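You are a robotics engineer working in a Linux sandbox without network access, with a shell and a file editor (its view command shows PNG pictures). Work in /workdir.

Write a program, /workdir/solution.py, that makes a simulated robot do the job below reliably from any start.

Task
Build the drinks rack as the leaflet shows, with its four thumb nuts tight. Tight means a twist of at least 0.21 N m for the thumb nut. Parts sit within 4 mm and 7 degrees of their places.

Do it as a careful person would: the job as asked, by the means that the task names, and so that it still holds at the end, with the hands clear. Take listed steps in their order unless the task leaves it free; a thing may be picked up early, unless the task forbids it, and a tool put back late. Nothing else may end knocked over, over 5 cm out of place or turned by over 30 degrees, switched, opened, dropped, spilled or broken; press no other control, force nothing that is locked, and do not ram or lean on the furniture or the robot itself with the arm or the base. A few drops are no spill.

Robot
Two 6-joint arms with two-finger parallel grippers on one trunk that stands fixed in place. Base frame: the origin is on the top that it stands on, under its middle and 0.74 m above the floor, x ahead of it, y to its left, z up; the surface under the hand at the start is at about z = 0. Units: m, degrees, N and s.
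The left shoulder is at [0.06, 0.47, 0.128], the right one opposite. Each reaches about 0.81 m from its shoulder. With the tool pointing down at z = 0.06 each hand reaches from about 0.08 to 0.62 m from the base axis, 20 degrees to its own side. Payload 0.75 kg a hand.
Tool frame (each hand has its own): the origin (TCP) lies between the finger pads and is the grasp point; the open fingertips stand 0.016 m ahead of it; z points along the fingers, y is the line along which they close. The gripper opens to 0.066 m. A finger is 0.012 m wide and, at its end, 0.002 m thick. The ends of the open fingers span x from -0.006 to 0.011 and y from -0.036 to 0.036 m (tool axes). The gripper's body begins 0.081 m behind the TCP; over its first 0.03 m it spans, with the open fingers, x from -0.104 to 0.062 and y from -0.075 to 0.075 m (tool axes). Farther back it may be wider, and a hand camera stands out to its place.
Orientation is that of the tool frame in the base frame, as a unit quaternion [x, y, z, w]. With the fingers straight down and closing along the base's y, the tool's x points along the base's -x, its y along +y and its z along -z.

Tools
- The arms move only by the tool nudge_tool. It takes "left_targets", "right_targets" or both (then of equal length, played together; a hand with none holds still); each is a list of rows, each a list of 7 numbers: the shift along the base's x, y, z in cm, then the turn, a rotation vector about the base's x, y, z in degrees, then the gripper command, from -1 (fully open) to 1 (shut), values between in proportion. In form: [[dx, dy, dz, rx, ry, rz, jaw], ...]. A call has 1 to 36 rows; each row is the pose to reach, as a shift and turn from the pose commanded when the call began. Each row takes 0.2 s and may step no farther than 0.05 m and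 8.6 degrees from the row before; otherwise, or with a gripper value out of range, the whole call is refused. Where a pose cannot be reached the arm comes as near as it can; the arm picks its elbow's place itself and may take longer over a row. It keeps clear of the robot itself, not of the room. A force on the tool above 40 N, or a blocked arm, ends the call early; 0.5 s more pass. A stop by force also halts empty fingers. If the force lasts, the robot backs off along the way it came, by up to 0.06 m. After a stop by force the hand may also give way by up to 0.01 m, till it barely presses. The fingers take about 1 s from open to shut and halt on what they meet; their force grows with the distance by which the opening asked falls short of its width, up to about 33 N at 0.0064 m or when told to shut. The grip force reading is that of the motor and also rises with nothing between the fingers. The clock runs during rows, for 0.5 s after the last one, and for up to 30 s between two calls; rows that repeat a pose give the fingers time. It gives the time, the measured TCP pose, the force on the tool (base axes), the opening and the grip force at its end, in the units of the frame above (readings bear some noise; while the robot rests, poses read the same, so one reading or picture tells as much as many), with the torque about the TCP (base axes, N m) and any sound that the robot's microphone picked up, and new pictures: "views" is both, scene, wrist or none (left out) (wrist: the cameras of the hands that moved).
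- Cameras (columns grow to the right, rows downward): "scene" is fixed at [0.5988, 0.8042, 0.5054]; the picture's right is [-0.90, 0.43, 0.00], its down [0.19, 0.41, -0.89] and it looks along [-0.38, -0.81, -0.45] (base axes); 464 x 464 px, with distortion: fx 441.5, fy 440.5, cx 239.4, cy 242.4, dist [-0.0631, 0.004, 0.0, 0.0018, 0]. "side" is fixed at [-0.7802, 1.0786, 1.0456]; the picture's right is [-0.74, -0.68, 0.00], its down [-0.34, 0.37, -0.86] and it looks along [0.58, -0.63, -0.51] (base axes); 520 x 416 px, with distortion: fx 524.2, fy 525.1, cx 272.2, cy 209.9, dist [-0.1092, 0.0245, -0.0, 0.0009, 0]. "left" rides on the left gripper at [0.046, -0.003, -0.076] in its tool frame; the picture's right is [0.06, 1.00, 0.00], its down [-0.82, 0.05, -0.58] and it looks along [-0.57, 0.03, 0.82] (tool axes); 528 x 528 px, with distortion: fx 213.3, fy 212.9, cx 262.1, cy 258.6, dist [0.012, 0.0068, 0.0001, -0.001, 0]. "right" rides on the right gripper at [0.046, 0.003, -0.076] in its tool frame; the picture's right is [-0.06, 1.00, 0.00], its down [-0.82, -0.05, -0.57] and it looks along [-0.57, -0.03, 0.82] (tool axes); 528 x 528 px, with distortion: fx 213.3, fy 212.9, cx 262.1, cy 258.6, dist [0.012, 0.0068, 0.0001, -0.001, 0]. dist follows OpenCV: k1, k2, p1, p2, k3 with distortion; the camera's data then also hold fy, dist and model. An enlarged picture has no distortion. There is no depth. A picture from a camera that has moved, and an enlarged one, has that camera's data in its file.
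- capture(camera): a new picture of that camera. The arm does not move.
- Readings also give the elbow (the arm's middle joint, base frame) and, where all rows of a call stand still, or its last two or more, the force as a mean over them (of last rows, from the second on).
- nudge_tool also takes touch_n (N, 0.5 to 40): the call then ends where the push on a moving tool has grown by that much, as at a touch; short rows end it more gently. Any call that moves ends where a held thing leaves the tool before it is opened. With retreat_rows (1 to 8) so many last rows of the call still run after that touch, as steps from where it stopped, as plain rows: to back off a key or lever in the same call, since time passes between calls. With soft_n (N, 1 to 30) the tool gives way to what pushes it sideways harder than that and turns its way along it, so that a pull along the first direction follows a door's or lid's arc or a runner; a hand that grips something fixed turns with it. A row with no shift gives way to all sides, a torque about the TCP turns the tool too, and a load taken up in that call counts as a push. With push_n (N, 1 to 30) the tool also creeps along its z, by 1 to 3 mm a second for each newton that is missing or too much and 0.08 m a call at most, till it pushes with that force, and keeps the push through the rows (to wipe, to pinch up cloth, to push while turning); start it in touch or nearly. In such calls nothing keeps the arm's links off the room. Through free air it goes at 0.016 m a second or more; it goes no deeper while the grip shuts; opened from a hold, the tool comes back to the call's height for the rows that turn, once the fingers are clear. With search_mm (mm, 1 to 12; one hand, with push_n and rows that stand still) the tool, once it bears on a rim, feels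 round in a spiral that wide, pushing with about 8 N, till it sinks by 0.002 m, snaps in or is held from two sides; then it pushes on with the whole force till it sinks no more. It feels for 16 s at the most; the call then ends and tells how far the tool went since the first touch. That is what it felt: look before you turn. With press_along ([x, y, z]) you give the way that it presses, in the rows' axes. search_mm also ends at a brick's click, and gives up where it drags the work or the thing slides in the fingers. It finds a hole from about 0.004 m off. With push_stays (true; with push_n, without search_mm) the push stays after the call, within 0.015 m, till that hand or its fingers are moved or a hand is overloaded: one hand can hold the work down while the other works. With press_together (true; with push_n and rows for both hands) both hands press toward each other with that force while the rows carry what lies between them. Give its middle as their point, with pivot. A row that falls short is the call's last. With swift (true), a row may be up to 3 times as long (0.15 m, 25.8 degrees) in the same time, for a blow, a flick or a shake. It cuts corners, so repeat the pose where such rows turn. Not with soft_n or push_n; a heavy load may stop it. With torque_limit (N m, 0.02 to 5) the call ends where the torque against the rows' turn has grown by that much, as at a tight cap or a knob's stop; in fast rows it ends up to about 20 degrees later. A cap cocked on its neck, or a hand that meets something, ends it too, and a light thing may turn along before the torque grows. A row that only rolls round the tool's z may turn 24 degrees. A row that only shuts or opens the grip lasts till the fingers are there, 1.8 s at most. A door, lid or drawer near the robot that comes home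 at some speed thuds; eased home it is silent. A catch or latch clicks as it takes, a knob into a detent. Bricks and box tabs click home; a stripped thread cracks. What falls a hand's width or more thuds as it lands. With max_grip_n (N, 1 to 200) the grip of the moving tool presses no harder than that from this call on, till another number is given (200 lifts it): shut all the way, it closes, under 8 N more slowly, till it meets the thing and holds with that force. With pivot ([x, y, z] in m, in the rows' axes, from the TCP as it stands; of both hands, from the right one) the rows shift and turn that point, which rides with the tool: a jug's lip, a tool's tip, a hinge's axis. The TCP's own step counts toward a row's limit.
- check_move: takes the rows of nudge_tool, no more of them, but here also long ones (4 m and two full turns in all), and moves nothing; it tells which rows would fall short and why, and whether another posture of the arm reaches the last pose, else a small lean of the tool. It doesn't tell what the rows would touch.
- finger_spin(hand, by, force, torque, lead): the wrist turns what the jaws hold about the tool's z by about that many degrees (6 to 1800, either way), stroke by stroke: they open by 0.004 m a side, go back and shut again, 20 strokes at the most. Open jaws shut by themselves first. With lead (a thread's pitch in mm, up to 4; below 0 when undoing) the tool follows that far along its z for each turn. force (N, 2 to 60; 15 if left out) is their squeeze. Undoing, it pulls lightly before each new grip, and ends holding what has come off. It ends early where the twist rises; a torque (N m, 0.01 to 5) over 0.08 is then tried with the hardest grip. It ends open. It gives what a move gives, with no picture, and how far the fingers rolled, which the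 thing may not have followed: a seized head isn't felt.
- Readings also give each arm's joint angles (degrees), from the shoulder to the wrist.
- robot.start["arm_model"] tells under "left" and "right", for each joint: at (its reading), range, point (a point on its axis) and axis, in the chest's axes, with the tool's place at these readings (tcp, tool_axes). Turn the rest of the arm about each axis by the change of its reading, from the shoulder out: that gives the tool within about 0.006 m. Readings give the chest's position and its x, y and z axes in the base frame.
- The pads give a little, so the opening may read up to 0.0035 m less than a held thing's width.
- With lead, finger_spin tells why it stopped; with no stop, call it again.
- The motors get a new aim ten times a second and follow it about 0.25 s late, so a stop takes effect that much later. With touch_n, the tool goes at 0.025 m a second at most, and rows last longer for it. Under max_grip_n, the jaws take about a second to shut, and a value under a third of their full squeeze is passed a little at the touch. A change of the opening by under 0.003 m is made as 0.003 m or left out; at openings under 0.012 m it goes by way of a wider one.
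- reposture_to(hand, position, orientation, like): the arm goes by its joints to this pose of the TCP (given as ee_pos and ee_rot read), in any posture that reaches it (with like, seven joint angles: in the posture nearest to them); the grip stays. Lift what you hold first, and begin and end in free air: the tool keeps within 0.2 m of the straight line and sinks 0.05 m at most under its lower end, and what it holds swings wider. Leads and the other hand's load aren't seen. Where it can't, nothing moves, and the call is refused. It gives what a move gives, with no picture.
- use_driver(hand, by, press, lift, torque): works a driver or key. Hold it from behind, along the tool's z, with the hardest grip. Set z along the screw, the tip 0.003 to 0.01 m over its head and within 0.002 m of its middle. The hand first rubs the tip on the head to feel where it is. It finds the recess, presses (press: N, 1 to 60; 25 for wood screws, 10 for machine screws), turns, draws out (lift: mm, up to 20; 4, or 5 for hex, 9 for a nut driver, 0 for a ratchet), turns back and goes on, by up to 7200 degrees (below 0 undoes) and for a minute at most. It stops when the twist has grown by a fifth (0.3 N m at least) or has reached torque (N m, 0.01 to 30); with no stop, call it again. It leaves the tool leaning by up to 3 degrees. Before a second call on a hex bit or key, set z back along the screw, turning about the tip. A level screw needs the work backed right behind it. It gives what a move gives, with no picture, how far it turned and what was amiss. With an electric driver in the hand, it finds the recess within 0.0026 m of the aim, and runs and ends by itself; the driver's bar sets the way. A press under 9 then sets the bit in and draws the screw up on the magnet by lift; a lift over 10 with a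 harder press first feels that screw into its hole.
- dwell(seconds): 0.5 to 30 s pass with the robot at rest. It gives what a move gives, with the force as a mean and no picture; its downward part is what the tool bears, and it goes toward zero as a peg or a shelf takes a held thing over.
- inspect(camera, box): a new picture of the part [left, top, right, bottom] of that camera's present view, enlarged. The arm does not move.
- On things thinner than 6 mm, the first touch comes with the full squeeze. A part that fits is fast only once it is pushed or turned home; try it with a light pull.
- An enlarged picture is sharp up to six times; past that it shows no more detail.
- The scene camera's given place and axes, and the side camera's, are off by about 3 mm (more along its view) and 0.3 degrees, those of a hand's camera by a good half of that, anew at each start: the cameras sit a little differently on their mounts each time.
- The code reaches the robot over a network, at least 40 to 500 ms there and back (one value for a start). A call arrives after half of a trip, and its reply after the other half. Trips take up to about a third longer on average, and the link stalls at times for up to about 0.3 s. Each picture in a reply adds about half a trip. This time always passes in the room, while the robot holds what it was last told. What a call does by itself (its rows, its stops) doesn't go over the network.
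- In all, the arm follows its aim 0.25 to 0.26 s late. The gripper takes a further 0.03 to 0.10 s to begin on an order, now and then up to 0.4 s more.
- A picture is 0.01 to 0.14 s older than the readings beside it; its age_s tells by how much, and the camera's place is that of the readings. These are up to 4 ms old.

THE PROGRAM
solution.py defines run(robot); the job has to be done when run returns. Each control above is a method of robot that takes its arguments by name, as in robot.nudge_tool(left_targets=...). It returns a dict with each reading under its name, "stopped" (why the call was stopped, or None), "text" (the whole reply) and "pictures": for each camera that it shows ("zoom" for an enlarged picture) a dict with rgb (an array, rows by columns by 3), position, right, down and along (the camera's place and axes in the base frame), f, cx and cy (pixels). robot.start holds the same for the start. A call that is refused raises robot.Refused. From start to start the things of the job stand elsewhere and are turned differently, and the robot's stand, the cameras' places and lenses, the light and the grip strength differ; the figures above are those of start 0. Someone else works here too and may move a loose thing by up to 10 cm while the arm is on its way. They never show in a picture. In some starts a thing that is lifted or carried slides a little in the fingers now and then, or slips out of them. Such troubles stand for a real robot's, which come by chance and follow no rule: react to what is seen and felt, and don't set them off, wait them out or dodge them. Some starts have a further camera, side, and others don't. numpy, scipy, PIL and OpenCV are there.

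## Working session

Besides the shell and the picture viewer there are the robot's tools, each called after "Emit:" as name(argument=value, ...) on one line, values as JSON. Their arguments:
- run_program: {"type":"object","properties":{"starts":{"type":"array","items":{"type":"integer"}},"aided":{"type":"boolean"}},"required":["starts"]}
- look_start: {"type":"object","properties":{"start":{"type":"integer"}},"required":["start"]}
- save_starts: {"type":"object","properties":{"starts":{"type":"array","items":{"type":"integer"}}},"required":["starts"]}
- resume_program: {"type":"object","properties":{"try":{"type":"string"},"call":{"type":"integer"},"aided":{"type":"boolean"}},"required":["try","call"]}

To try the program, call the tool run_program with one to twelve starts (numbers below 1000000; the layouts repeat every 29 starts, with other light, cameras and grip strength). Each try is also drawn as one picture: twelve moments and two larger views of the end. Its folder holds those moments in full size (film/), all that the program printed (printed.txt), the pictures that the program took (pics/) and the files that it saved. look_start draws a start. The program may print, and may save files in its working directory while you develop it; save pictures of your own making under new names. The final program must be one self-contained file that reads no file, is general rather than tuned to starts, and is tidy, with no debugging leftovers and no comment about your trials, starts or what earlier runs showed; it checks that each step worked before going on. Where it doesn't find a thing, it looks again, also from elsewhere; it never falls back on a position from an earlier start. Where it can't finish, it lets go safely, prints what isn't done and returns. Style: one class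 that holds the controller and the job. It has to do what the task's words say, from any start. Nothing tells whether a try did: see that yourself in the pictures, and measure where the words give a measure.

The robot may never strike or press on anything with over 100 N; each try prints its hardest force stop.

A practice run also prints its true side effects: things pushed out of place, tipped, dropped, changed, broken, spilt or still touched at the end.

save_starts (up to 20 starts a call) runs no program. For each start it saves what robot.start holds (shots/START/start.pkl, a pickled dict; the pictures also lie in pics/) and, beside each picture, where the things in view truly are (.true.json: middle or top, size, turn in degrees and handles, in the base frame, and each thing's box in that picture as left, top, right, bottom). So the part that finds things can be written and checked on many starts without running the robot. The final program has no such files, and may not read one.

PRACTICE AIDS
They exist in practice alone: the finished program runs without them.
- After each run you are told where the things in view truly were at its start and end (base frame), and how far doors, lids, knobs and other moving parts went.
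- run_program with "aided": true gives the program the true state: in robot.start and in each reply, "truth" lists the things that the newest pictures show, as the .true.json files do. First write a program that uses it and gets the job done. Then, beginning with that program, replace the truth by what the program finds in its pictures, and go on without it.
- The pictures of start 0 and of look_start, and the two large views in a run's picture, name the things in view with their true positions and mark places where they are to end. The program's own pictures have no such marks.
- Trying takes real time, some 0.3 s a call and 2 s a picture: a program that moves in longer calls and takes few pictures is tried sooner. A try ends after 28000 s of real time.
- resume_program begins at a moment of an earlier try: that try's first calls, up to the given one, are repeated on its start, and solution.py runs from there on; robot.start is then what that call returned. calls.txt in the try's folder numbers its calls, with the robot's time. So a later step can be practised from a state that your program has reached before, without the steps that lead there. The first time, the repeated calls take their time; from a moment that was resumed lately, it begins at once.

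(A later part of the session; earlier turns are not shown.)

```bash
cd /workdir; cat dev/plan.py
```

```text
from core import *

# ---------------------------------------------------------------- room taken up by an arm

def finger_points():
    """Points on one shut finger (on the side of +y), in the tool's frame."""
    points = []
    for z in np.linspace(16, -80, 13):
        low, high, inner, outer = (np.interp(-z, (-16, 40, 61, 82), row) for row in
                                   ((-2, -16, -21, -22), (10, 21, 28, 22), (0, 5, 5, 5), (2.5, 24, 28, 29)))
        points += [(x, y, z) for x in np.linspace(low, high, 2 if z > -8 else 4) for y in (inner, outer)]
    return np.array(points) * MM


FINGER_POINTS = finger_points()
# Balls (x, y, z, radius) round the gripper's body, in the tool's frame, and round the arm's links.
BODY_BALLS = np.array([(x, y, -95, 18) for x in (-12, 12) for y in range(-63, 64, 18)]
                      + [(x, y, z, 21) for x, z in ((-96, -110), (-74, -118), (-50, -122)) for y in (-10, 10)]
                      + [(48, 0, -85, 17), (32, 0, -92, 15), (0, 0, -130, 38), (0, 0, -160, 42), (0, 0, -195, 52)]) * MM
FOREARM_BALLS = np.array([(x, 0, 0, 48 if x > 170 or x < 40 else 32) for x in range(0, 300, 35)]) * MM
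UPPER_BALLS = np.array([(0, 0, z, 42) for z in range(60, 301, 40)]) * MM
# The robot keeps its hands off its own body: heights, and the radii of the barred zones there.
PEDESTAL_ZONE, MAST_ZONE = ((.09, .11, .18, .22), (.116, .06, .06, 0)), ((.045, .11), (.063, .03))
MAST_FOOT, MAST_LEAN = .08, 16 * DEG

TAG_COLOURS = ('green', 'blue', 'purple', 'red', 'orange', 'yellow')
SMALL = TAG_COLOURS + ('nut',)
PAD = np.array([3.5, 0, 8]) * MM
JOINT_REACH = np.array([.5, .5, .45, .25, .25, .18])
# Ways to grip: the part's axis along which the fingers close, its width there, the point down to
# which the fingertips go (mm), and how much less the grip is liked.
GRIPS = dict(
    divider=[(1, 5, (0, 0, 16), 0), (1, 5, (22, 0, 16), 1), (1, 5, (-22, 0, 16), 1), (1, 5, (0, 0, 26), 1)],
    post=[(axis, 20, (0, 0, z), cost) for axis in (0, 1) for z, cost in ((120, .5), (100, 0), (78, .2))],
    sign=[(0, 5, (0, 0, 18), 0), (0, 5, (0, 0, 32), 1)],
    deck=[(1, 12, (2, y, FLOOR + .8), 0) for y in (43, -43)],
    **{colour: [(0, 12, (0, 0, 11), 0), (1, 36, (0, 0, 11), 1.)] for colour in TAG_COLOURS})
NUT_WIDTH = 28.3 * MM
TURNS = dict(post=4, sign=1, deck=1, nut=6)
DEPTH = dict(divider=.012, sign=.012, post=.028, deck=.016, nut=.007, **{colour: .008 for colour in TAG_COLOURS})


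def hand_balls(opening, load=None):
    finger = FINGER_POINTS + (0, opening / 2, 0)
    points = np.r_[finger, finger * [1, -1, 1], np.zeros((0, 3)) if load is None else load]
    return np.r_[BODY_BALLS, np.c_[points, np.full(len(points), MM)]]


def pad_height(tilt):
    """How far the middle of the pads is over the fingertips' lowest corner, at a tilt in degrees."""
    return (8 * np.cos(tilt * DEG) + 5.5 * np.sin(abs(tilt) * DEG)) * MM


def grips_for(kind):
    """Tool poses in the part's frame."""
    if kind == 'nut':
        axes = [(pointing(yaw * DEG, tilt * DEG), tilt) for yaw in range(0, 360, 20) for tilt in (0, 20, 35)]
        return [Record(T=pose(.011 * UP - R @ PAD, R), width=NUT_WIDTH, cost=tilt / 30, tilt=tilt) for R, tilt in axes]
    grips = []
    for axis, width, point, cost in GRIPS[kind]:
        for yaw in (0, 180):
            for tilt in range(-80, 81, 10):
                axes = pointing((yaw + 90 * (1 - axis)) * DEG, tilt * DEG)
                pad = np.array(point) * MM + pad_height(tilt) * UP
                grips.append(Record(T=pose(pad - axes @ PAD, axes), width=width * MM, tilt=tilt,
                                    cost=cost + (tilt / 40) ** 2 * (1 if tilt > 0 else 1.5)))
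    return grips


def loose_grips(kind, T, floor, skews=(0,)):
    """Grips from above on a part that lies at T in any way, with the fingertips just over the floor."""
    low, high = SHAPES[kind].boxes[0]
    middle, corners = apply(T, (low + high) / 2), apply(T, SHAPES[kind].corners)
    ways = [UP, -UP] + [spin(2, yaw * DEG)[0] for yaw in range(0, 360, 30 if kind == 'nut' else 90)]
    shifts, grips = (0,) if kind == 'nut' else (0, .28, -.28), []
    for way, skew, tilt, shift in product(ways, skews, (0, 20, -20, 35, -35, 50, -50), shifts):
        closing = spin(2, skew * DEG) @ T[:3, :3] @ way
        width = np.ptp(corners @ closing)
        if width < FULL_OPEN - .004 and abs(closing[2]) < .4:
            across = unit(np.cross(closing, -UP))
            axes = np.c_[across, closing, np.cross(across, closing)] @ spin(1, tilt * DEG)
            pad = middle + shift * across * (np.abs(across @ T[:3, :3]) @ (high - low))
            room = pad_height(tilt) + abs(closing[2]) * (width / 2 + .008) + 1.7 * MM
            pad[2] = max(pad[2], floor + room, corners[:, 2].min() + pad_height(tilt) + 1.7 * MM)
            grips.append(Record(T=inverse(T) @ pose(pad - axes @ PAD, axes), width=width, tilt=tilt,
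                                cost=(tilt / 30) ** 2 + abs(shift) + abs(skew) / 10))
    return grips


def hull_points(form):
    """Points along the edges of a shape's boxes."""
    points = []
    for low, high in form.boxes:
        ticks = [np.linspace(a, b, int((b - a) / .02) + 2) for a, b in zip(low, high)]
        grid = np.stack(np.meshgrid(*ticks), -1).reshape(-1, 3)
        points.append(grid[((grid == low) | (grid == high)).sum(1) >= 2])
    return np.concatenate(points)


def awkwardness(q):
    _, _, elbow, forearm, pitch, roll = q / DEG
    return ((forearm / 70) ** 2 + (roll / 200) ** 2 + (max(0, 40 - pitch) / 20) ** 2
            + (max(0, -35 - elbow, elbow - 60) / 20) ** 2)


def hands_apart(first, second):
    """Whether two hands can grip one part at a time, and each of them come and go with open fingers."""
    for (a, b), back in product(((first, second), (second, first)), (0, .02, .04)):
        T = inverse(b.T) @ a.T @ pose((0, 0, -back))
        finger = np.concatenate([FINGER_POINTS + (0, a.width / 2 + spare, 0) for spare in (0, .009)])
        points = apply(T, np.r_[finger, finger * [1, -1, 1]])
        for side, form in FINGERS.items():
            outside = (points - (0, side * b.width / 2, 0)) @ form.planes[:, :3].T - form.planes[:, 3]
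            if np.maximum.reduceat(outside, form.first, 1).min() < 4 * MM:
                return False
        balls = np.r_[np.c_[points, np.zeros(len(points))], np.c_[apply(T, BODY_BALLS[:, :3]), BODY_BALLS[:, 3]]]
        if (cdist(balls[:, :3], BODY_BALLS[:, :3]) - balls[:, 3:] - BODY_BALLS[:, 3]).min() < .02:
            return False
    return True


def shortest_way(spans, joined):
    """The shortest chain of joined stops from stop 0 to stop 1, or None."""
    queue, reached = [(0, 0, [0])], set()
    while queue:
        _, length, way = heappop(queue)
        if way[-1] in reached or len(way) > 1 and not joined(*way[-2:]):
            continue
        if way[-1] == 1:
            return way
        reached.add(way[-1])
        for k, span in enumerate(spans[way[-1]]):
            heappush(queue, (length + span + spans[k, 1], length + span, way + [k]))
    return None


class Planner(Core):
    def furnish(self):
        for arm in self.arms:
            self.new_thing('housing', pose(arm.shoulder * [1, 1, 0]))
        for kind, place in (('pedestal', self.left.shoulder), ('pedestal', self.right.shoulder), ('foot', UP)):
            for k in range(4):
                self.new_thing(kind, pose(place * [1, 1, 0], spin(2, k * np.pi / 4)))
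        self.new_thing('mast', pose(MAST_FOOT * UP, spin(1, -MAST_LEAN)))
        self.random = np.random.default_rng(0)
        self.grips = {kind: grips_for(kind) for kind in DEPTH}

    def balls(self, arm, q, opening, load=None):
        """Balls round the hand with its load, the forearm and the upper arm."""
        frames = self.frames(arm, q)
        return [np.c_[apply(frames[link], balls[:, :3]), balls[:, 3]]
                for link, balls in ((6, hand_balls(opening, load)), (2, FOREARM_BALLS), (1, UPPER_BALLS))]

    def load(self, arm):
        thing = self.held(arm)
        return None if thing is None else apply(thing.T, hull_points(thing.shape))

    def obstacles(self, arm, ignore=(), both=True):
        """What this arm has to keep clear of: the boxes of all things and, with both, the other arm."""
        skipped = list(ignore) + self.family(arm) + ([] if both else self.family(self.other(arm)))
        shapes = [(SHAPES[kind], np.eye(4)) for kind in ('table', 'room')]
        shapes += [(thing.shape, self.where(thing)) for thing in self.things if not any(thing is t for t in skipped)]
        if self.base.T is None or self.tray.T is None:
            shapes.append((SHAPES['clutter'], np.eye(4)))
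        if self.leaflet.T is not None:
            shapes.append((SHAPES['easel'], self.leaflet.T))
        if self.deck.T is None and self.deck.fallen:
            shapes.append((SHAPES['heap'], self.deck.last))
        other = self.other(arm)
        return Record(centres=np.concatenate([apply(T, form.boxes.mean(1)) for form, T in shapes]),
                      axes=np.concatenate([np.tile(T[:3, :3], (len(form.boxes), 1, 1)) for form, T in shapes]),
                      halves=np.concatenate([(form.boxes[:, 1] - form.boxes[:, 0]) / 2 for form, _ in shapes]),
                      balls=np.concatenate(self.balls(other, other.q, other.width)) if both else None, guarded=True)

    @staticmethod
    def gap(balls, room):
        """The least distance from the balls to the boxes, if it is under 5 cm."""
        middle = (balls[:, :3].min(0) + balls[:, :3].max(0)) / 2
        radius = (np.linalg.norm(balls[:, :3] - middle, axis=1) + balls[:, 3]).max()
        outside = np.abs(np.einsum('bi,bij->bj', middle - room.centres, room.axes)) - room.halves
        near = np.linalg.norm(np.maximum(outside, 0), axis=1) < radius + .05
        if not near.any():
            return .05
        outside = np.abs((balls[:, :3] - room.centres[near, None]) @ room.axes[near]) - room.halves[near, None]
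        distance = np.sqrt((np.maximum(outside, 0) ** 2).sum(2).min(0))
        if not distance.all():
            distance += np.minimum(outside.max(2).min(0), 0)
        return min(.05, (distance - balls[:, 3]).min())

    def guard_gap(self, arm, q, opening):
        """How far a hand, as commanded, is outside the zones round the pedestal and the mast that are barred to it."""
        balls = hand_balls(opening)
        x, y, z = (apply(links(self.resting_aim(arm, q))[6], balls[:, :3]) + arm.shoulder).T
        pedestal = np.hypot(x - arm.shoulder[0], y - arm.shoulder[1]) - np.interp(z, *PEDESTAL_ZONE)
        mast = np.hypot(x - np.minimum((MAST_FOOT - z) * np.tan(MAST_LEAN), 0), y) - np.interp(z, *MAST_ZONE)
        return (np.minimum(pedestal, mast) - balls[:, 3]).min() - self.caution

    def clearance(self, arm, q, room, opening, load=None):
        hand, forearm, upper = self.balls(arm, q, opening, load)
        gap = min(self.gap(balls, room) for balls in (hand, forearm, upper[2:]))
        if room.guarded and hand[:, 0].min() < .26:
            gap = min(gap, self.guard_gap(arm, q, opening))
        pairs = [(hand, upper)]
        if room.balls is not None:
            pairs.append((np.r_[hand[:len(BODY_BALLS)], hand[len(BODY_BALLS)::3], forearm, upper], room.balls[::2]))
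        for a, b in pairs:
            gap = min(gap, (cdist(a[:, :3], b[:, :3]) - a[:, 3:] - b[:, 3]).min() - .02)
        return gap

    # ------------------------------------------------------------ paths

    def line(self, arm, start, end, step=.01, margin=0.):
        """Postures that take the tool straight from start to end, or None."""
        motion = untwist(end @ inverse(start), start[:3, 3])
        count = int(max(np.linalg.norm(motion[:3]) / step, np.linalg.norm(motion[3:]) / (6 * DEG))) + 1
        path = [self.posture(arm, twist(motion * (k + 1) / count, start[:3, 3]) @ start, margin) for k in range(count)]
        if any(q is None for q in path) or np.abs(np.diff(path, axis=0)).max(initial=0) > 1:
            return None
        return path

    @staticmethod
    def between(a, b, step):
        """Postures on the straight way in joint space, about step metres apart."""
        count = int(np.linalg.norm((b - a) * JOINT_REACH) / step) + 1
        return [a + (b - a) * (k + 1) / count for k in range(count)]

    def detours(self, arm, goal):
        """Postures by way of which the arm may get to goal: at first those just over the straight way."""
        start, end = (self.frames(arm, q)[6] for q in (arm.q, goal))
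        poses = [raised(T, height) for height in (.03, .06, .1, .14, .18, .22) for T in (start, end)]
        for spread in np.linspace(.5, 3, 240):
            along, turned = self.random.uniform(-.1, 1.1, 2)
            place = start[:3, 3] + along * (end - start)[:3, 3] + self.random.normal(size=3) * .04 * spread
            place[2] = max(start[2, 3], end[2, 3]) + self.random.uniform(-.02, .08) * spread
            poses.append(pose(place, self.frames(arm, arm.q + turned * (goal - arm.q))[6][:3, :3]))
        for k, T in enumerate(poses):
            T = self.eased(arm, T, 12)
            if T is not None:
                yield self.posture(arm, T)
            if k > 40:
                q = arm.q + (goal - arm.q) * self.random.uniform(-.1, 1.1, 6)
                q += (self.random.normal(size=6) * [.15, .2, .2, .15, .15, .15] - [0, .2, .1, 0, 0, 0]) * k / 100
                yield np.clip(q, JOINT_LOW, JOINT_HIGH)
                q = (arm.q, goal)[k % 2] + self.random.normal(size=6) * self.random.uniform(.01, .07) / JOINT_REACH
                yield np.clip(q, JOINT_LOW, JOINT_HIGH)

    def route(self, arm, goal, margins=(.022, .015, .010)):
        """Corners of a short clear way through joint space to the posture goal, or None."""
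        room, load, opening = self.obstacles(arm), self.load(arm), max(arm.opening, arm.width)
        ends = [(q, self.clearance(arm, q, room, opening, load)) for q in (arm.q, goal)]

        def free(q):
            wanted = min([margin] + [gap - MM + .02 * np.abs(q - end).max() for end, gap in ends])
            return self.clearance(arm, q, room, opening, load) > wanted

        @cache
        def joined(a, b):
            way = self.between(stops[a], stops[b], .015)
            return all(free(way[k]) for k in np.argsort([-(k & -k) for k in range(1, len(way) + 1)]))

        for margin in margins:
            stops, detours = [arm.q, goal], filter(free, self.detours(arm, goal))
            joined.cache_clear()
            for count in (0, 35, 110):
                stops += islice(detours, count)
                way = shortest_way(cdist(stops * JOINT_REACH, stops * JOINT_REACH) + .02, joined)
                if way is not None:
                    return [stops[k] for k in way[1:]]
        return None

    # ------------------------------------------------------------ choosing grips

    def eased(self, arm, T, most=25):
        """T, leaned away from the shoulder as far as it takes to reach it; None if that is more than most."""
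        axis = unit(np.cross(T[:3, 3] - arm.shoulder, UP))
        for lean in range(0, most + 1):
            leaned = pose(T[:3, 3], turn(axis * lean * DEG) @ T[:3, :3])
            if self.posture(arm, leaned, 2 * DEG) is not None:
                return leaned
        return None

    def strain(self, arm, T, kind):
        """How awkward it is to set a part in, or take it out, with the tool at T; infinite if the arm can't."""
        q = self.posture(arm, T, 3 * DEG)
        if q is None:
            return np.inf
        above = self.eased(arm, raised(T, DEPTH[kind] + .004), 4) if kind == 'nut' else raised(T, DEPTH[kind] + .03)
        higher = None if above is None else self.posture(arm, above, 2 * DEG)
        if higher is None or np.abs(q - higher).max() > 1:
            return np.inf
        return awkwardness(q)

    def fits(self, arm, T, grip, room):
        """The widest of the usual openings with which the hand is clear at T and on its way out, or None."""
        poses = [self.eased(arm, P) for P in (T, raised(T, .04), T @ pose((0, 0, -.03)))]
        if all(P is not None for P in poses):
            for spare in (.018, .010):
                opening = min(grip.width + spare, FULL_OPEN)
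                if all(self.clearance(arm, self.posture(arm, P), room, opening) > 0 for P in poses):
                    return opening
        return None

    def options(self, thing, places, grips):
        """The arms and grips that reach a thing at any of the places, the easiest first."""
        found = [Record(arm=arm, grip=grip, place=T, cost=grip.cost + self.strain(arm, T @ grip.T, thing.kind))
                 for grip in grips for T in places if (T @ grip.T)[2, 2] < -.3 for arm in self.arms]
        return sorted((option for option in found if np.isfinite(option.cost)), key=lambda option: option.cost)

    def plan(self, thing, goals):
        """How to take a thing to one of the goals or else to a halt on the way, or None.

        Gives the arm and grip that take it and those that put it; they differ if it has to be stood up."""
        rooms = {arm.name: self.obstacles(arm, [thing], both=False) for arm in self.arms}
        here, grips, checked = self.where(thing), self.grips[thing.kind], {}

        def clear(option, place):
            arm, T = option.arm, place @ option.grip.T
            key = (arm.name, T.tobytes())
            if key not in checked:
                checked[key] = self.fits(arm, T, option.grip, rooms[arm.name]) is not None
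            return checked[key]

        def best_clear(options, count):
            return [option for arm in self.arms
                    for option in islice((o for o in options if o.arm is arm and clear(o, o.place)), count)]

        if here[2, 2] < .7:
            loose = loose_grips(thing.kind, here, self.floor(apply(here, middle_of(thing))))
            takes, halts = best_clear(self.options(thing, [here], loose), 18), list(islice(self.halts(thing), 24))
            ends = [(halts, True), (goals, False)][::1 if thing.kind in SMALL else -1]
            return next(filter(None, (self.handover(thing, takes, self.options(thing, places, grips), clear, halt)
                                      for places, halt in ends)), None)
        takes = self.options(thing, [here], grips)
        puts = [put for put in self.options(thing, goals, grips) if thing.kind != 'nut' or put.grip.tilt == 0]
        pairs = sorted(((take, put) for take in takes for put in puts if take.arm is put.arm and take.grip is put.grip),
                       key=lambda pair: pair[0].cost + pair[1].cost)
        best = next((Record(take=take, put=put, place=put.place, cost=take.cost + put.cost, halt=False)
                     for take, put in pairs if clear(take, here) and clear(put, put.place)), None)
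        if best is not None and best.cost < 9:
            return best
        for count in (10, 60):
            best = self.stopover(thing, best_clear(takes, count), best_clear(puts, count), clear, best)
            if best is not None:
                break
        return best

    def stopover(self, thing, takes, puts, clear, best):
        """A plan that leaves a thing at a halt, from which another grip takes it on; or best, if that is easier."""
        for halt in islice(self.halts(thing), 150 if takes and puts else 0):
            legs = []
            for choices in (takes, puts):
                ranked = sorted(((option.cost + self.strain(option.arm, halt @ option.grip.T, thing.kind), option)
                                 for option in choices), key=lambda entry: entry[0])
                legs.append([entry for entry in ranked if np.isfinite(entry[0])])
            if all(legs) and (best is None or 6 + legs[0][0][0] + legs[1][0][0] < best.cost - .2):
                legs = [next((entry for entry in leg if clear(entry[1], halt)), None) for leg in legs]
                if all(legs) and (best is None or 6 + legs[0][0] + legs[1][0] < best.cost):
                    take = legs[0][1]
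                    best = Record(take=take, put=take, place=halt, cost=6 + legs[0][0] + legs[1][0], halt=True)
        return best

    def handover(self, thing, takes, puts, clear, halt):
        """A plan in which one hand takes a lying thing and holds it out for the other, or None."""
        pairs = sorted(((take, put) for take in takes for put in puts if take.arm is not put.arm),
                       key=lambda pair: pair[0].cost + pair[1].cost)
        apart, plans = {}, []
        for take, put in pairs:
            key = (take.arm.name, id(take.grip), id(put.grip))
            if key not in apart:
                apart[key] = hands_apart(take.grip, put.grip)
            if apart[key] and clear(put, put.place):
                apart[key] = False
                cost, meeting = self.meeting(thing, take, put)
                plans.append(Record(take=take, put=put, meeting=meeting, place=put.place, halt=halt,
                                    cost=12 + take.cost + put.cost + cost))
            if len(plans) > 5 and any(np.isfinite(plan.cost) for plan in plans) or len(plans) > 40:
                break
        return min((plan for plan in plans if np.isfinite(plan.cost)), key=lambda plan: plan.cost, default=None)

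    def meeting(self, thing, *hands):
        """The cost and the pose of the easiest place in the air where both hands can hold a thing."""
        best, points = (np.inf, None), hull_points(thing.shape)
        stations = [(hand.arm, hand.grip.T @ pose((0, 0, -back)), self.obstacles(hand.arm, [thing], both=False))
                    for hand in hands for back in (0, .08)]
        for axes in Rotation.random(700, self.random).as_matrix():
            T = pose(self.random.uniform((.12, -.12, .14), (.32, .12, .4)), axes)
            postures = [self.posture(arm, T @ tool, 6 * DEG) for arm, tool, _ in stations]
            if all(q is not None for q in postures):
                cost = sum(map(awkwardness, postures)) / 2 + 10 * T[2, 3]
                if cost < best[0] and all(self.clearance(arm, q, room, FULL_OPEN, apply(inverse(tool), points)) > .035
                                          for q, (arm, tool, room) in zip(postures, stations)):
                    best = cost, T
        return best

    def floor(self, point):
        """The height of the plate, or of the table, that lies under a point."""
        for plate in (self.deck, self.base, self.tray):
            if plate.T is not None:
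                T, (low, high) = self.where(plate), plate.shape.boxes[0]
                spot = apply(inverse(T), point)
                if (low < spot)[:2].all() and (spot < high)[:2].all() and spot[2] > high[2]:
                    return T[2, 3] + high[2]
        return 0

    def pinch(self, thing):
        """A grip, square or not, and a free spot to which a part can be taken with it; or None."""
        here, rooms = self.where(thing), {arm.name: self.obstacles(arm, [thing], both=False) for arm in self.arms}
        middle, top = apply(here, middle_of(thing)), max(np.r_[here[:3, :3].T, -here[:3, :3].T], key=lambda axis: axis[2])
        rest = pose(axes=Rotation.align_vectors(UP, top)[0].as_matrix() @ here[:3, :3]) @ pose(-middle_of(thing))
        halts = list(islice(self.halts(thing, raised(rest, -apply(rest, thing.shape.corners)[:, 2].min())), 120))
        takes = self.options(thing, [here], loose_grips(thing.kind, here, self.floor(middle), (0, 15, -15, 30, -30, 45)))
        for take in takes:
            gap = self.guard_gap(take.arm, self.posture(take.arm, here @ take.grip.T), take.grip.width + .01)
            take.cost += self.random.uniform(0, 3) + max(8 - gap / MM, 0)
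        for take in sorted(takes, key=lambda take: take.cost):
            arm, room = take.arm, rooms[take.arm.name]
            take.opening = self.fits(arm, here @ take.grip.T, take.grip, Record(**vars(room) | dict(guarded=False)))
            for k in self.random.permutation(len(halts)) if take.opening else ():
                T, take.place = halts[k] @ take.grip.T, halts[k]
                if self.strain(arm, T, thing.kind) < 3 and self.fits(arm, T, take.grip, room):
                    return take
        return None

    def halts(self, thing, rest=None):
        """Free poses on the table where a thing can be left as it rests (upright), those between the arms first."""
        if thing.kind in ('divider', 'sign') and rest is None:
            return
        room, points = self.obstacles(self.left, [thing], both=False), hull_points(thing.shape)
        for field in ('centres', 'axes', 'halves'):
            setattr(room, field, getattr(room, field)[1:])
        spots = [(x, y, 0) for x in np.arange(.08, .5, .03) for y in np.arange(-.42, .43, .03)]
        for spot in sorted(spots, key=lambda spot: np.hypot(spot[0] - .17, 2 * spot[1])):
            for yaw in range(0, 360, 90 if thing.kind == 'nut' else 30):
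                T = pose(spot, spin(2, yaw * DEG)) @ (np.eye(4) if rest is None else rest)
                if self.gap(np.c_[apply(T, points), np.zeros(len(points))], room) > .025:
                    yield T
```

```bash
cd /workdir; cat dev/search.py
```

```text
from plan import *

# ---------------------------------------------------------------- finding things

CELL = .004
WALL_POINTS = ([(x, y + side) for _, y in DIVIDER_SLOTS for x in range(-38, 43, 16) for side in (-3, 3)]
               + [(SIGN_SLOT[0], y) for y in range(-72, 73, 12)]
               + [(x + a, y + b) for x, y in TAG_SLOTS for a in (-8, 8) for b in (-16, 0, 16)])
FIELD = np.array([(-.07, -.58), (.68, .58)])
TINTED, DARK = list(COLOURS)[:12], 100


def tint(colours):
    return np.log(np.asarray(colours, np.float32) + 8) @ CONTRAST


def nearest_colour(tints):
    return np.argmin([(((tints - tint(COLOURS[name])) * np.float32([.2, 1, 1])) ** 2).sum(-1) for name in TINTED], 0)


@cache
def skin(kind):
    """Points spread over a shape (from its middle), with their normals, weights and colours: a light and a dark."""
    form, rows = SHAPES[kind], []
    size, middle = form.high - form.low, (form.low + form.high) / 2
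    for normal in np.r_[np.eye(3), -np.eye(3)]:
        count = int(1500 * size.min() / (size @ np.abs(normal)))
        ways = (np.outer(np.arange(count), (.8192, .671, .5497)) % 1 - .5) * size - 3 * normal
        depth, colour, _ = cast([(form, pose(-middle - 3 * normal))], ways, normal)
        rows += [np.r_[3 * normal + way * far, normal, rgb] for way, far, rgb in zip(ways, depth, colour) if far < 9]
    rows = np.float32(rows)
    groups = [rows[mask] for mask in (rows[:, 6:].max(1) >= DARK, rows[:, 6:].max(1) < DARK) if mask.sum() > 20]
    counts = [min(len(group), 140) for group in groups]
    weights = np.repeat([np.sqrt(len(group) / len(rows)) / n for group, n in zip(groups, counts)], counts)
    rows = np.concatenate([group[np.arange(n) * len(group) // n] for group, n in zip(groups, counts)])
    return Record(points=rows[:, :3], normals=rows[:, 3:6], weights=np.float32(weights),
                  group=np.repeat(np.arange(len(groups)), counts), colours=[np.median(g[:, 6:], 0) for g in groups])


def with_spots(tints, width):
    """Adds to a picture's tints how much darker each pixel is than what lies within width of it."""
    light = np.float32(np.nan_to_num(tints[..., 0], nan=4.5))
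    return np.dstack([tints, (cv2.morphologyEx(light, cv2.MORPH_BLACKHAT, np.ones((width, width))) / .3 - .5).clip(0, 1)])


def misfit(looks, expected):
    """How unlike two looks are, from 0 to 1; a shadow makes no difference."""
    off = looks - expected
    off[..., 0] -= np.clip(off[..., 0], -1, .4)
    return 1 - np.exp(-off ** 2 @ (10, 30, 30, 2.5))


def support(clue, kind, places, axes, slack):
    """How well a part at each of many poses, give or take slack, accounts for what is odd in a picture."""
    form, to_camera = skin(kind), inverse(clue.camera)
    middles, R = np.float32(apply(to_camera, places)), np.float32(to_camera[:3, :3] @ axes).transpose(0, 2, 1)
    points, usual = form.points @ R + middles[:, None], np.median(middles[:, 2].clip(.1))
    z, radius = points[..., 2].clip(.03), slack * clue.f / usual
    columns, rows = (np.clip(points[..., k] / z * clue.f + clue.centre[k] + 1.5, 0, len(clue.depth) + 1).astype(int)
                     for k in (0, 1))
    maps = cv2.GaussianBlur(cv2.dilate(clue.maps, np.ones((2 * int(radius) + 1,) * 2)), (0, 0), .3 + radius / 2)
    gains = np.pad(np.atleast_3d(maps), ((1, 1), (1, 1), (0, 0)))[rows, columns, form.group]
    area = np.maximum(-np.einsum('npi,npi->np', form.normals @ R, points), 0) / z * np.minimum(usual / z, 1.2) ** 2
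    return (gains * area * (np.pad(clue.depth, 1)[rows, columns] > z - .006)) @ form.weights


class Search(Planner):
    def tints(self, view):
        """The picture's brightness and hues, with the light judged by the table."""
        tints = np.log(cv2.GaussianBlur(view.image, (0, 0), .6)) @ CONTRAST
        arm, camera = view.arm, self.camera(view.arm)
        if view.f < 1.1 * arm.lens.f:
            ways = rays(view, np.dstack(np.meshgrid(np.arange(view.size[0]), np.arange(200)))) @ camera[:3, :3].T
            spots = camera[:2, 3] - ways[..., :2] * camera[2, 3] / np.minimum(ways[..., 2:], -1e-3)
            top = tints[:200][((spots > FIELD[0] + .1) & (spots < FIELD[1] - .05)).all(2)]
            if len(top) > 5000:
                green = np.median(top[top[:, 1] < np.percentile(top[:, 1], 15) + .05], axis=0)
                arm.casts += [green - tint(COLOURS['table'])] * int(green[1] < -.08)
        return tints - np.median(arm.casts or [0], axis=0)

    def plate_guesses(self, view, colours, kind):
        """Poses at which the outline of a large flat thing fits the colours, seen from above."""
        low, high = SHAPES[kind].boxes[0]
        x, y = np.meshgrid(*[np.arange(a - .1, b + .1, CELL) for a, b in FIELD.T])
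        points = apply(inverse(self.camera(view.arm)), np.dstack([x, y, 0 * x + high[2]]))
        pixels = np.where(points[..., 2:] > .02, project(view, points), -9).astype(np.float32)
        body = TINTED.index('wood' if kind == 'tray' else 'plate')
        likeness = np.float32(colours == body) - np.float32(colours == TINTED.index('table'))
        above = cv2.remap(likeness, pixels[..., 0], pixels[..., 1], cv2.INTER_LINEAR)
        above[(x < FIELD[0, 0]) | (x > FIELD[1, 0]) | (y < FIELD[0, 1]) | (y > FIELD[1, 1])] = 0
        grid = np.dstack(np.meshgrid(*[np.arange(-55, 56) * CELL] * 2))
        yaws, scores = np.arange(0, 180, 4) * DEG, []
        for yaw in yaws:
            outside = (np.abs(grid @ spin(2, yaw)[:2, :2]) - (high - low)[:2] / 2).max(2)
            template = np.select([outside < -.03, outside < 0, outside < .02], [.4, 1, -1]).astype(np.float32)
            scores.append(cv2.filter2D(above, -1, template, borderType=cv2.BORDER_CONSTANT) / np.abs(template).sum())
        turned, scores = np.argmax(scores, axis=0), np.max(scores, axis=0)
        for _ in range(2):
            best = np.unravel_index(scores.argmax(), scores.shape)
            if scores[best] < .4:
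                return
            self.log('  peak', kind, scores[best], x[best], y[best], yaws[turned[best]] / DEG)
            scores[np.hypot(x - x[best], y - y[best]) < .15] = 0
            yield [pose((x[best], y[best], 0), spin(2, yaws[turned[best]] + half)) @ pose(-(low + high) * [.5, .5, 0])
                   for half in (0, np.pi)]

    def deck_guesses(self, view, colours):
        """Poses near where the deck fell, at any height and lean, at which it accounts best for the picture."""
        plate, high, last = TINTED.index('plate'), self.deck.shape.boxes[0, 1], self.deck.last
        expected = cv2.resize(self.expected(view)[0], tuple(view.size.tolist()), interpolation=cv2.INTER_NEAREST)
        cover = np.select([(expected < 0) | (colours == TINTED.index('nut')), colours != plate, expected == plate],
                          [0, -1, .2], 1)
        light = np.log(view.image.mean(2))
        dark = np.clip(cv2.morphologyEx(light, cv2.MORPH_BLACKHAT, np.ones((17, 17))) - .2, 0, .6) * (expected >= 0)
        face = np.array(list(product(np.linspace(-.9, .9, 8), np.linspace(-.95, .95, 16), (1,)))) * high
        walls = np.array([(x, y, FLOOR + 5) for x, y in WALL_POINTS]) * MM
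        points, to_camera = np.r_[face, walls] - high[2] * UP, inverse(self.camera(view.arm))
        heading = spin(2, np.arctan2(last[1, 0], last[0, 0]))
        for width in (1, 1, 2, 4):
            prior = np.array([.02 * width, .08, .06, .4, .1 * width, .12 * width])
            samples = self.random.normal(size=(6000, 6)) * prior + (0, 0, .05, 0, 0, 0)
            for spread in .5 * .8 ** np.arange(14):
                axes = heading @ Rotation.from_euler('yxz', samples[:, [4, 3, 5]]).as_matrix()
                places = last[:3, 3] * [1, 1, 0] + samples[:, :3] @ heading.T
                places[:, 2] = np.abs(places[:, 2]) + high[2] + np.abs(axes[:, 2, :2]) @ high[:2]
                seen = apply(to_camera, points @ axes.transpose(0, 2, 1) + places[:, None])
                columns, rows = np.clip(project(view, seen) + 1.5, 0, view.size + 1).astype(int).transpose(2, 0, 1)
                size = -(seen @ (to_camera[:3, :3] @ axes[:, :, 2:]))[..., 0] / np.linalg.norm(seen, axis=2) ** 3
                lines = np.pad(cv2.GaussianBlur(dark, (0, 0), 1 + 12 * spread), 1)[rows, columns]
                scores = ((np.pad(cover, 1)[rows, columns] * np.clip(size, 0, 40))[:, :len(face)].mean(1) / 12
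                          + 3 * (lines[:, len(face):].mean(1) - lines[:, :len(face)].mean(1))
                          - .01 * ((samples / prior) ** 2).sum(1) - (size.min(1) < 1))
                best = np.argsort(-scores)[:80]
                samples = np.repeat(samples[best], 25, 0)
                samples += self.random.normal(size=samples.shape) * spread * (.04, .06, .05, .3, .2, .2)
            self.log('  tumbled', scores[best[0]], places[best[0]] * 1000, axes[best[0], :, 2])
            if scores[best[0]] > .1:
                yield [pose(places[best[0]], axes[best[0]] @ spin(2, half)) @ pose(-high[2] * UP) for half in (0, np.pi)]

    def clues(self, view, thing):
        """For every second pixel: how much better each of a part's colours explains it than all that is known."""
        ways, camera = rays(view, np.dstack(np.meshgrid(*[np.arange(0, n, 2) for n in view.size]))), self.camera(view.arm)
        depth, colour, who = cast(self.scene(view.arm), ways.reshape(-1, 3), view.up)
        colour[np.isin(who, [k for k, t in enumerate(self.things) if t is self.leaflet])] = np.nan
        depth = depth.reshape(ways.shape[:2]).clip(0, 9)
        width = 2 * int((.04 if thing.kind == 'nut' else .011) * view.f / 4 / np.median(depth[:100])) + 3
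        looks, known = with_spots(self.tints(view)[::2, ::2], width), with_spots(tint(colour).reshape(ways.shape), width)
        odd = np.min([misfit(looks, np.roll(known, shift, (0, 1))) for shift in product((-1, 0, 1), repeat=2)], 0)
        maps = [np.nan_to_num(odd) - misfit(looks, np.r_[tint(c), c.max() < DARK]) for c in skin(thing.kind).colours]
        return Record(maps=np.float32(np.dstack(maps)), depth=depth, camera=camera, f=float(view.f) / 2,
                      centre=(view.centre / 2).tolist(), spots=apply(camera, ways * depth[..., None]))

    def tumbled_guess(self, thing, clues):
        """The pose, at any lean, at which a fallen part accounts best for the clues, and how well it does."""
        half, points = (thing.shape.high - thing.shape.low) / 2, skin(thing.kind).points
        size, count = np.linalg.norm(half), 12000
        seeds = np.concatenate([np.dstack([c.spots, unit(c.camera[:3, 3] - c.spots), cv2.blur(c.maps.max(2), (3, 3))])
                                .reshape(-1, 7) for c in clues])
        chances = seeds[:, 6].clip(0) ** 3 * ((seeds[:, :2] > FIELD[0]) & (seeds[:, :2] < FIELD[1])).all(1) + 1e-12
        seeds = self.random.choice(seeds, count, p=chances / chances.sum())
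        axes = (Rotation.from_rotvec(np.outer(self.random.uniform(0, 2 * np.pi, count), UP))
                * Rotation.from_rotvec(self.random.normal(size=(count, 3)) * .25)
                * Rotation.create_group('O')[self.random.integers(24, size=count)]).as_matrix()
        if thing is self.deck:
            axes = axes[np.resize(np.flatnonzero(axes[:, 2, 2] > .7), count)]
        places = (seeds[:, :3] + seeds[:, 3:6] * self.random.uniform(0, .01 + .4 * size, (count, 1))
                  - np.einsum('nij,nj->ni', axes, self.random.choice(points, count)))
        floors, brood = seeds[:, 2] + size / 2, 1
        for spread in .87 ** np.arange(22):
            heights = np.abs(axes[:, 2]) @ half
            places[:, 2] = np.maximum(places[:, 2], heights)
            scores = np.mean([support(clue, thing.kind, places, axes, .05 * size * spread ** 1.5) for clue in clues], 0)
            scores -= np.maximum(places[:, 2] - heights - floors, 0) * .05 / size
            best = scores.reshape(-1, brood).argmax(1) + np.arange(0, len(scores), brood)
            best = best[np.argsort(-scores[best])[:int(300 * spread ** 1.5)]]
            guess = pose(places[best[0]], axes[best[0]]) @ pose(-middle_of(thing)), scores[best[0]]
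            brood = 2400 // len(best)
            best = np.repeat(best, brood)
            steps = self.random.normal(size=(len(best), 6)) * spread * self.random.random((len(best), 6)) ** 2
            steps[::brood] = 0
            places = places[best] + np.einsum('nij,nj->ni', axes[best], steps[:, :3] * (.3 * size + .5 * half))
            turns = steps[:, 3:] * .4 / np.sqrt(1 - (half / size) ** 2).clip(.3)
            axes, floors = axes[best] @ Rotation.from_rotvec(turns).as_matrix(), floors[best]
        self.log('  tumbled', thing.kind, len(clues), round(float(guess[1]), 3), apply(guess[0], middle_of(thing)) * 1000, guess[0][:3, 2])
        return guess

    def suppose(self, thing, view, T, deviations):
        """Sets a thing at T, where this view seems to show it, so that its error follows the camera's."""
        self.believe(thing, T, deviations)
        ray, J = T[:3, 3] - self.camera(view.arm)[:3, 3], self.sensitivity(view.arm, T[:3, 3])
        J[:2] -= np.outer(ray[:2] / ray[2], J[2])
        J[2:5] = 0
        follows = np.eye(len(self.doubt))
        follows[thing.states] += carry_over(pose(axes=T[:3, :3].T), np.zeros(3)) @ J
        self.doubt = follows @ self.doubt @ follows.T

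    def find_plates(self, view, colours):
        """Finds those of the base, the deck and the tray that are still unknown."""
        for alike in ((self.base, self.deck), (self.tray,)):
            missing = [thing for thing in alike if thing.T is None]
            deviations, finds = doubts(6, .1, .03, 2.5), self.plate_guesses(view, colours, alike[0].kind)
            if alike[-1].fallen:
                deviations, finds = doubts(6, 8, 4, 2.5), self.deck_guesses(view, colours)
            for guesses in finds if missing else ():
                if any(t.T is not None and np.linalg.norm((self.where(t) - guesses[0])[:3, 3]) < .07 for t in alike):
                    continue
                fits = []
                for thing, T in product([thing for thing in missing if thing.T is None], guesses):
                    self.suppose(thing, view, T, deviations)
                    fits.append((self.compare(view, thing), thing))
                    fits[-1][0].good = True
                    self.log('measure', view, thing, fits[-1][0])
                    thing.T = None
                fits.sort(key=lambda entry: -entry[0].score)
                if fits[0][0].count > 200 and fits[0][0].score > max(.62, fits[1][0].score + .08):
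                    fit, thing = fits[0]
                    self.suppose(thing, view, fit.T, deviations)
                    self.measure(view, thing)
                    if all(t.T is not None for t in missing):
                        break

    def expected(self, view):
        """For every third pixel, the colour (-1 if unsure) and the index of the thing that should show there."""
        grid = np.dstack(np.meshgrid(*[np.arange(1, n, 3) for n in view.size]))
        _, colour, who = cast(self.scene(view.arm), rays(view, grid.reshape(-1, 2)), view.up)
        names = np.where(np.isnan(colour[:, 0]), -1, nearest_colour(tint(colour)))
        return names.reshape(grid.shape[:2]), who.reshape(grid.shape[:2])

    def part_guesses(self, view, colours, thing):
        """For each patch of a small part's colour that nothing accounts for: the upright poses that cover it best."""
        form, camera, expected = thing.shape, self.camera(view.arm), self.expected(view)[0]
        name, height = TINTED.index(thing.kind), middle_of(thing)[2]
        blind = cv2.resize(np.uint8((expected == name) | (expected < 0)), tuple(view.size.tolist()),
                           interpolation=cv2.INTER_NEAREST) > 0
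        likeness = np.where(blind, 0, np.where(colours == name, 1, -1)).astype(np.float32)
        mask = cv2.morphologyEx(np.uint8(likeness > 0), cv2.MORPH_OPEN, np.ones((3, 3)))
        _, _, stats, centres = cv2.connectedComponentsWithStats(mask)
        eye, cell, found = camera[:3, 3], np.linalg.norm(form.high - form.low) / 40, []
        for ray, area in zip(rays(view, centres[1:]) @ camera[:3, :3].T, stats[1:, cv2.CC_STAT_AREA]):
            spot = eye + ray * (height - eye[2]) / ray[2]
            if (unit(ray)[2] > -.55 or (spot[:2] < FIELD[0]).any() or (spot[:2] > FIELD[1]).any()
                    or area * (eye[2] / ray[2] / view.f) ** 2 < 1.5e-4):
                continue
            x, y = np.meshgrid(*[at + np.arange(-60, 61) * cell for at in spot[:2]])
            pixels = project(view, apply(inverse(camera), np.dstack([x, y, 0 * x + height]))).astype(np.float32)
            above, guesses = cv2.remap(likeness, pixels[..., 0], pixels[..., 1], cv2.INTER_LINEAR), []
            for yaw in np.arange(0, 1 if thing.kind == 'nut' else 180, 10) * DEG:
                T = pose((*spot[:2], 0), spin(2, yaw))
                corners = apply(T, form.corners) - eye
                corners = (eye + corners * (height - eye[2]) / corners[:, 2:] - spot)[:, :2] / cell + 45
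                inside = cv2.fillConvexPoly(np.zeros((91, 91), np.float32),
                                            cv2.convexHull(np.int32(corners * 16)), 1, cv2.LINE_8, 4)
                rim = cv2.dilate(inside, np.ones((7, 7))) - inside
                score = cv2.matchTemplate(above, inside / inside.sum() - rim / (rim.sum() + 1), cv2.TM_CCORR) / 2
                row, column = np.unravel_index(score.argmax(), score.shape)
                guesses.append((score.max(), pose(((column - 15) * cell, (row - 15) * cell, 0)) @ T))
            guesses.sort(key=lambda guess: -guess[0])
            found += [guesses[:2]] * int(guesses[0][0] > .35)
        return sorted(found, key=lambda guesses: -guesses[0][0])

    def in_the_open(self, thing):
        """Whether the middle of a thing's upper part lies outside all other things."""
        corners, room = self.corners(thing), self.obstacles(self.left, [thing], both=False)
        point = corners.mean(0) * [1, 1, 0] + (corners[:, 2].max() - .002) * UP
        return self.gap(np.r_[point, 0][None], room) > 0

    def corners(self, thing):
        return apply(self.where(thing), thing.shape.corners)

    def find_part(self, arm, thing, T):
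        """Takes an enlarged look at what may be the thing at T, and keeps the pose that matches best."""
        self.believe(thing, T, doubts(3, .3, .5, 5))
        shown = self.in_the_open(thing) and self.seen(arm, self.where(arm), thing) > .3
        corners, thing.T = self.corners(thing), None
        if not shown:
            return
        view, fits, deviations = self.photograph(arm, corners, .025), [], doubts(2, .3, .5, 6)
        for cover, T in next(iter(self.part_guesses(view, nearest_colour(self.tints(view)), thing)), ()):
            self.suppose(thing, view, T, deviations)
            fit = self.compare(view, thing)
            fit.good = fit.score > .62 and fit.count > 25 and cover > .45 and self.in_the_open(thing)
            self.log('measure', view, thing, fit)
            fits += [(fit.score + cover, T)] * int(fit.good)
        thing.T = None
        if fits:
            self.suppose(thing, view, max(fits, key=lambda entry: entry[0])[1], deviations)
            self.measure(view, thing)
            self.log('FOUND', thing.kind, thing.T[:3, 3] * 1000)
            self.log('check', thing)

    def seen(self, arm, tool, target):
        """The share of a thing, or of some points, that the hand's camera has in sight with the tool at this pose."""
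        points = target if isinstance(target, np.ndarray) else apply(self.where(target), hull_points(target.shape))
        points = apply(inverse(self.camera(arm, tool)), points)
        pixels = project(arm.lens, points) / arm.lens.size
        shapes = [entry for entry, thing in zip_longest(self.scene(arm, tool), self.things) if thing is not target]
        depth = cast(shapes, points / points[:, 2:], UP)[0]
        framed = ((pixels > .02) & (pixels < (.98, .85))).all(1) & (points[:, 2] > .02)
        return np.mean(framed & (depth > points[:, 2] - .015))

    def track(self, view, plate):
        """Measures a plate; where the picture shows plainly that it has been pushed, looks for it nearby."""
        whole = plate.parent or plate
        if whole is not plate:
            self.measure(view, whole, least=.5, count=60)
        if self.measure(view, plate, count=60) or not plate.astray:
            return
        self.loosen(whole, doubts(7, 0, 0, 2.5))
        guesses = [whole.T @ pose((x, y, 0), spin(2, yaw * DEG))
                   for x, y, yaw in product((0, -.022, .022), (0, -.022, .022), (0, -7, 7))]
        self.log('ASTRAY', plate.kind)
        wide = self.photograph(view.arm)
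        if not (self.measure(wide, whole, least=.5, count=100)
                or self.measure(wide, whole, guesses[1:], least=.55, count=100, enough=.65)):
            raise RuntimeError(f'the {plate.kind} is not where it was')
        self.measure(view, plate, count=60)

    def look_round(self, arm):
        """Gives a wide picture, after dropping what has gone from its place and finding what stands elsewhere."""
        if not arm.fingers_seen:
            arm.fingers_seen = self.measure(self.photograph(arm, self.corners(arm)), arm, least=.75)
        view = self.photograph(arm)
        plates = (self.base, self.deck, self.tray)
        for thing in plates:
            if thing.T is not None and thing.parent is None:
                self.measure(view, thing, count=100)
        colours = nearest_colour(self.tints(view))
        if all(thing.T is not None for thing in (self.base, self.tray)):
            who, bare = self.expected(view)[1], colours[1::3, 1::3] == TINTED.index('table')
            for k, thing in list(enumerate(self.things)):
                loose = thing.kind in DEPTH and thing.parent is None
                if loose and (who == k).sum() > 25 and bare[who == k].mean() > (.2 if thing is self.deck else .7):
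                    self.loosen(thing, doubts(2, .2, .3, 3))
                    if not self.measure(self.photograph(arm, self.corners(thing), .03), thing, least=.55):
                        self.log('GONE', thing.kind, bare[who == k].mean())
                        self.lose(thing)
        self.find_plates(view, colours)
        if all(thing.T is not None for thing in plates):
            if self.leaflet.T is None:
                self.find_leaflet(view)
            for kind in SMALL:
                missing = [thing for thing in self.everything if thing.T is None and thing.kind == kind and not thing.fallen]
                for guesses in self.part_guesses(view, colours, missing[-1])[:5] if missing else ():
                    if missing:
                        self.find_part(arm, missing[-1], guesses[0][1])
                        missing = [thing for thing in missing if thing.T is None]
        return view

    def find_leaflet(self, view):
        """The leaflet leans somewhere behind the base."""
        guesses = [self.base.T @ pose((x, 0, 0), spin(1, 30 * DEG)) for x in np.arange(.125, .3, .03)]
        self.suppose(self.leaflet, view, guesses[2], doubts(8, .5, .5, 2))
        if not self.measure(view, self.leaflet, guesses[:2] + guesses[3:], least=.65, count=50):
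            self.leaflet.T = None
```

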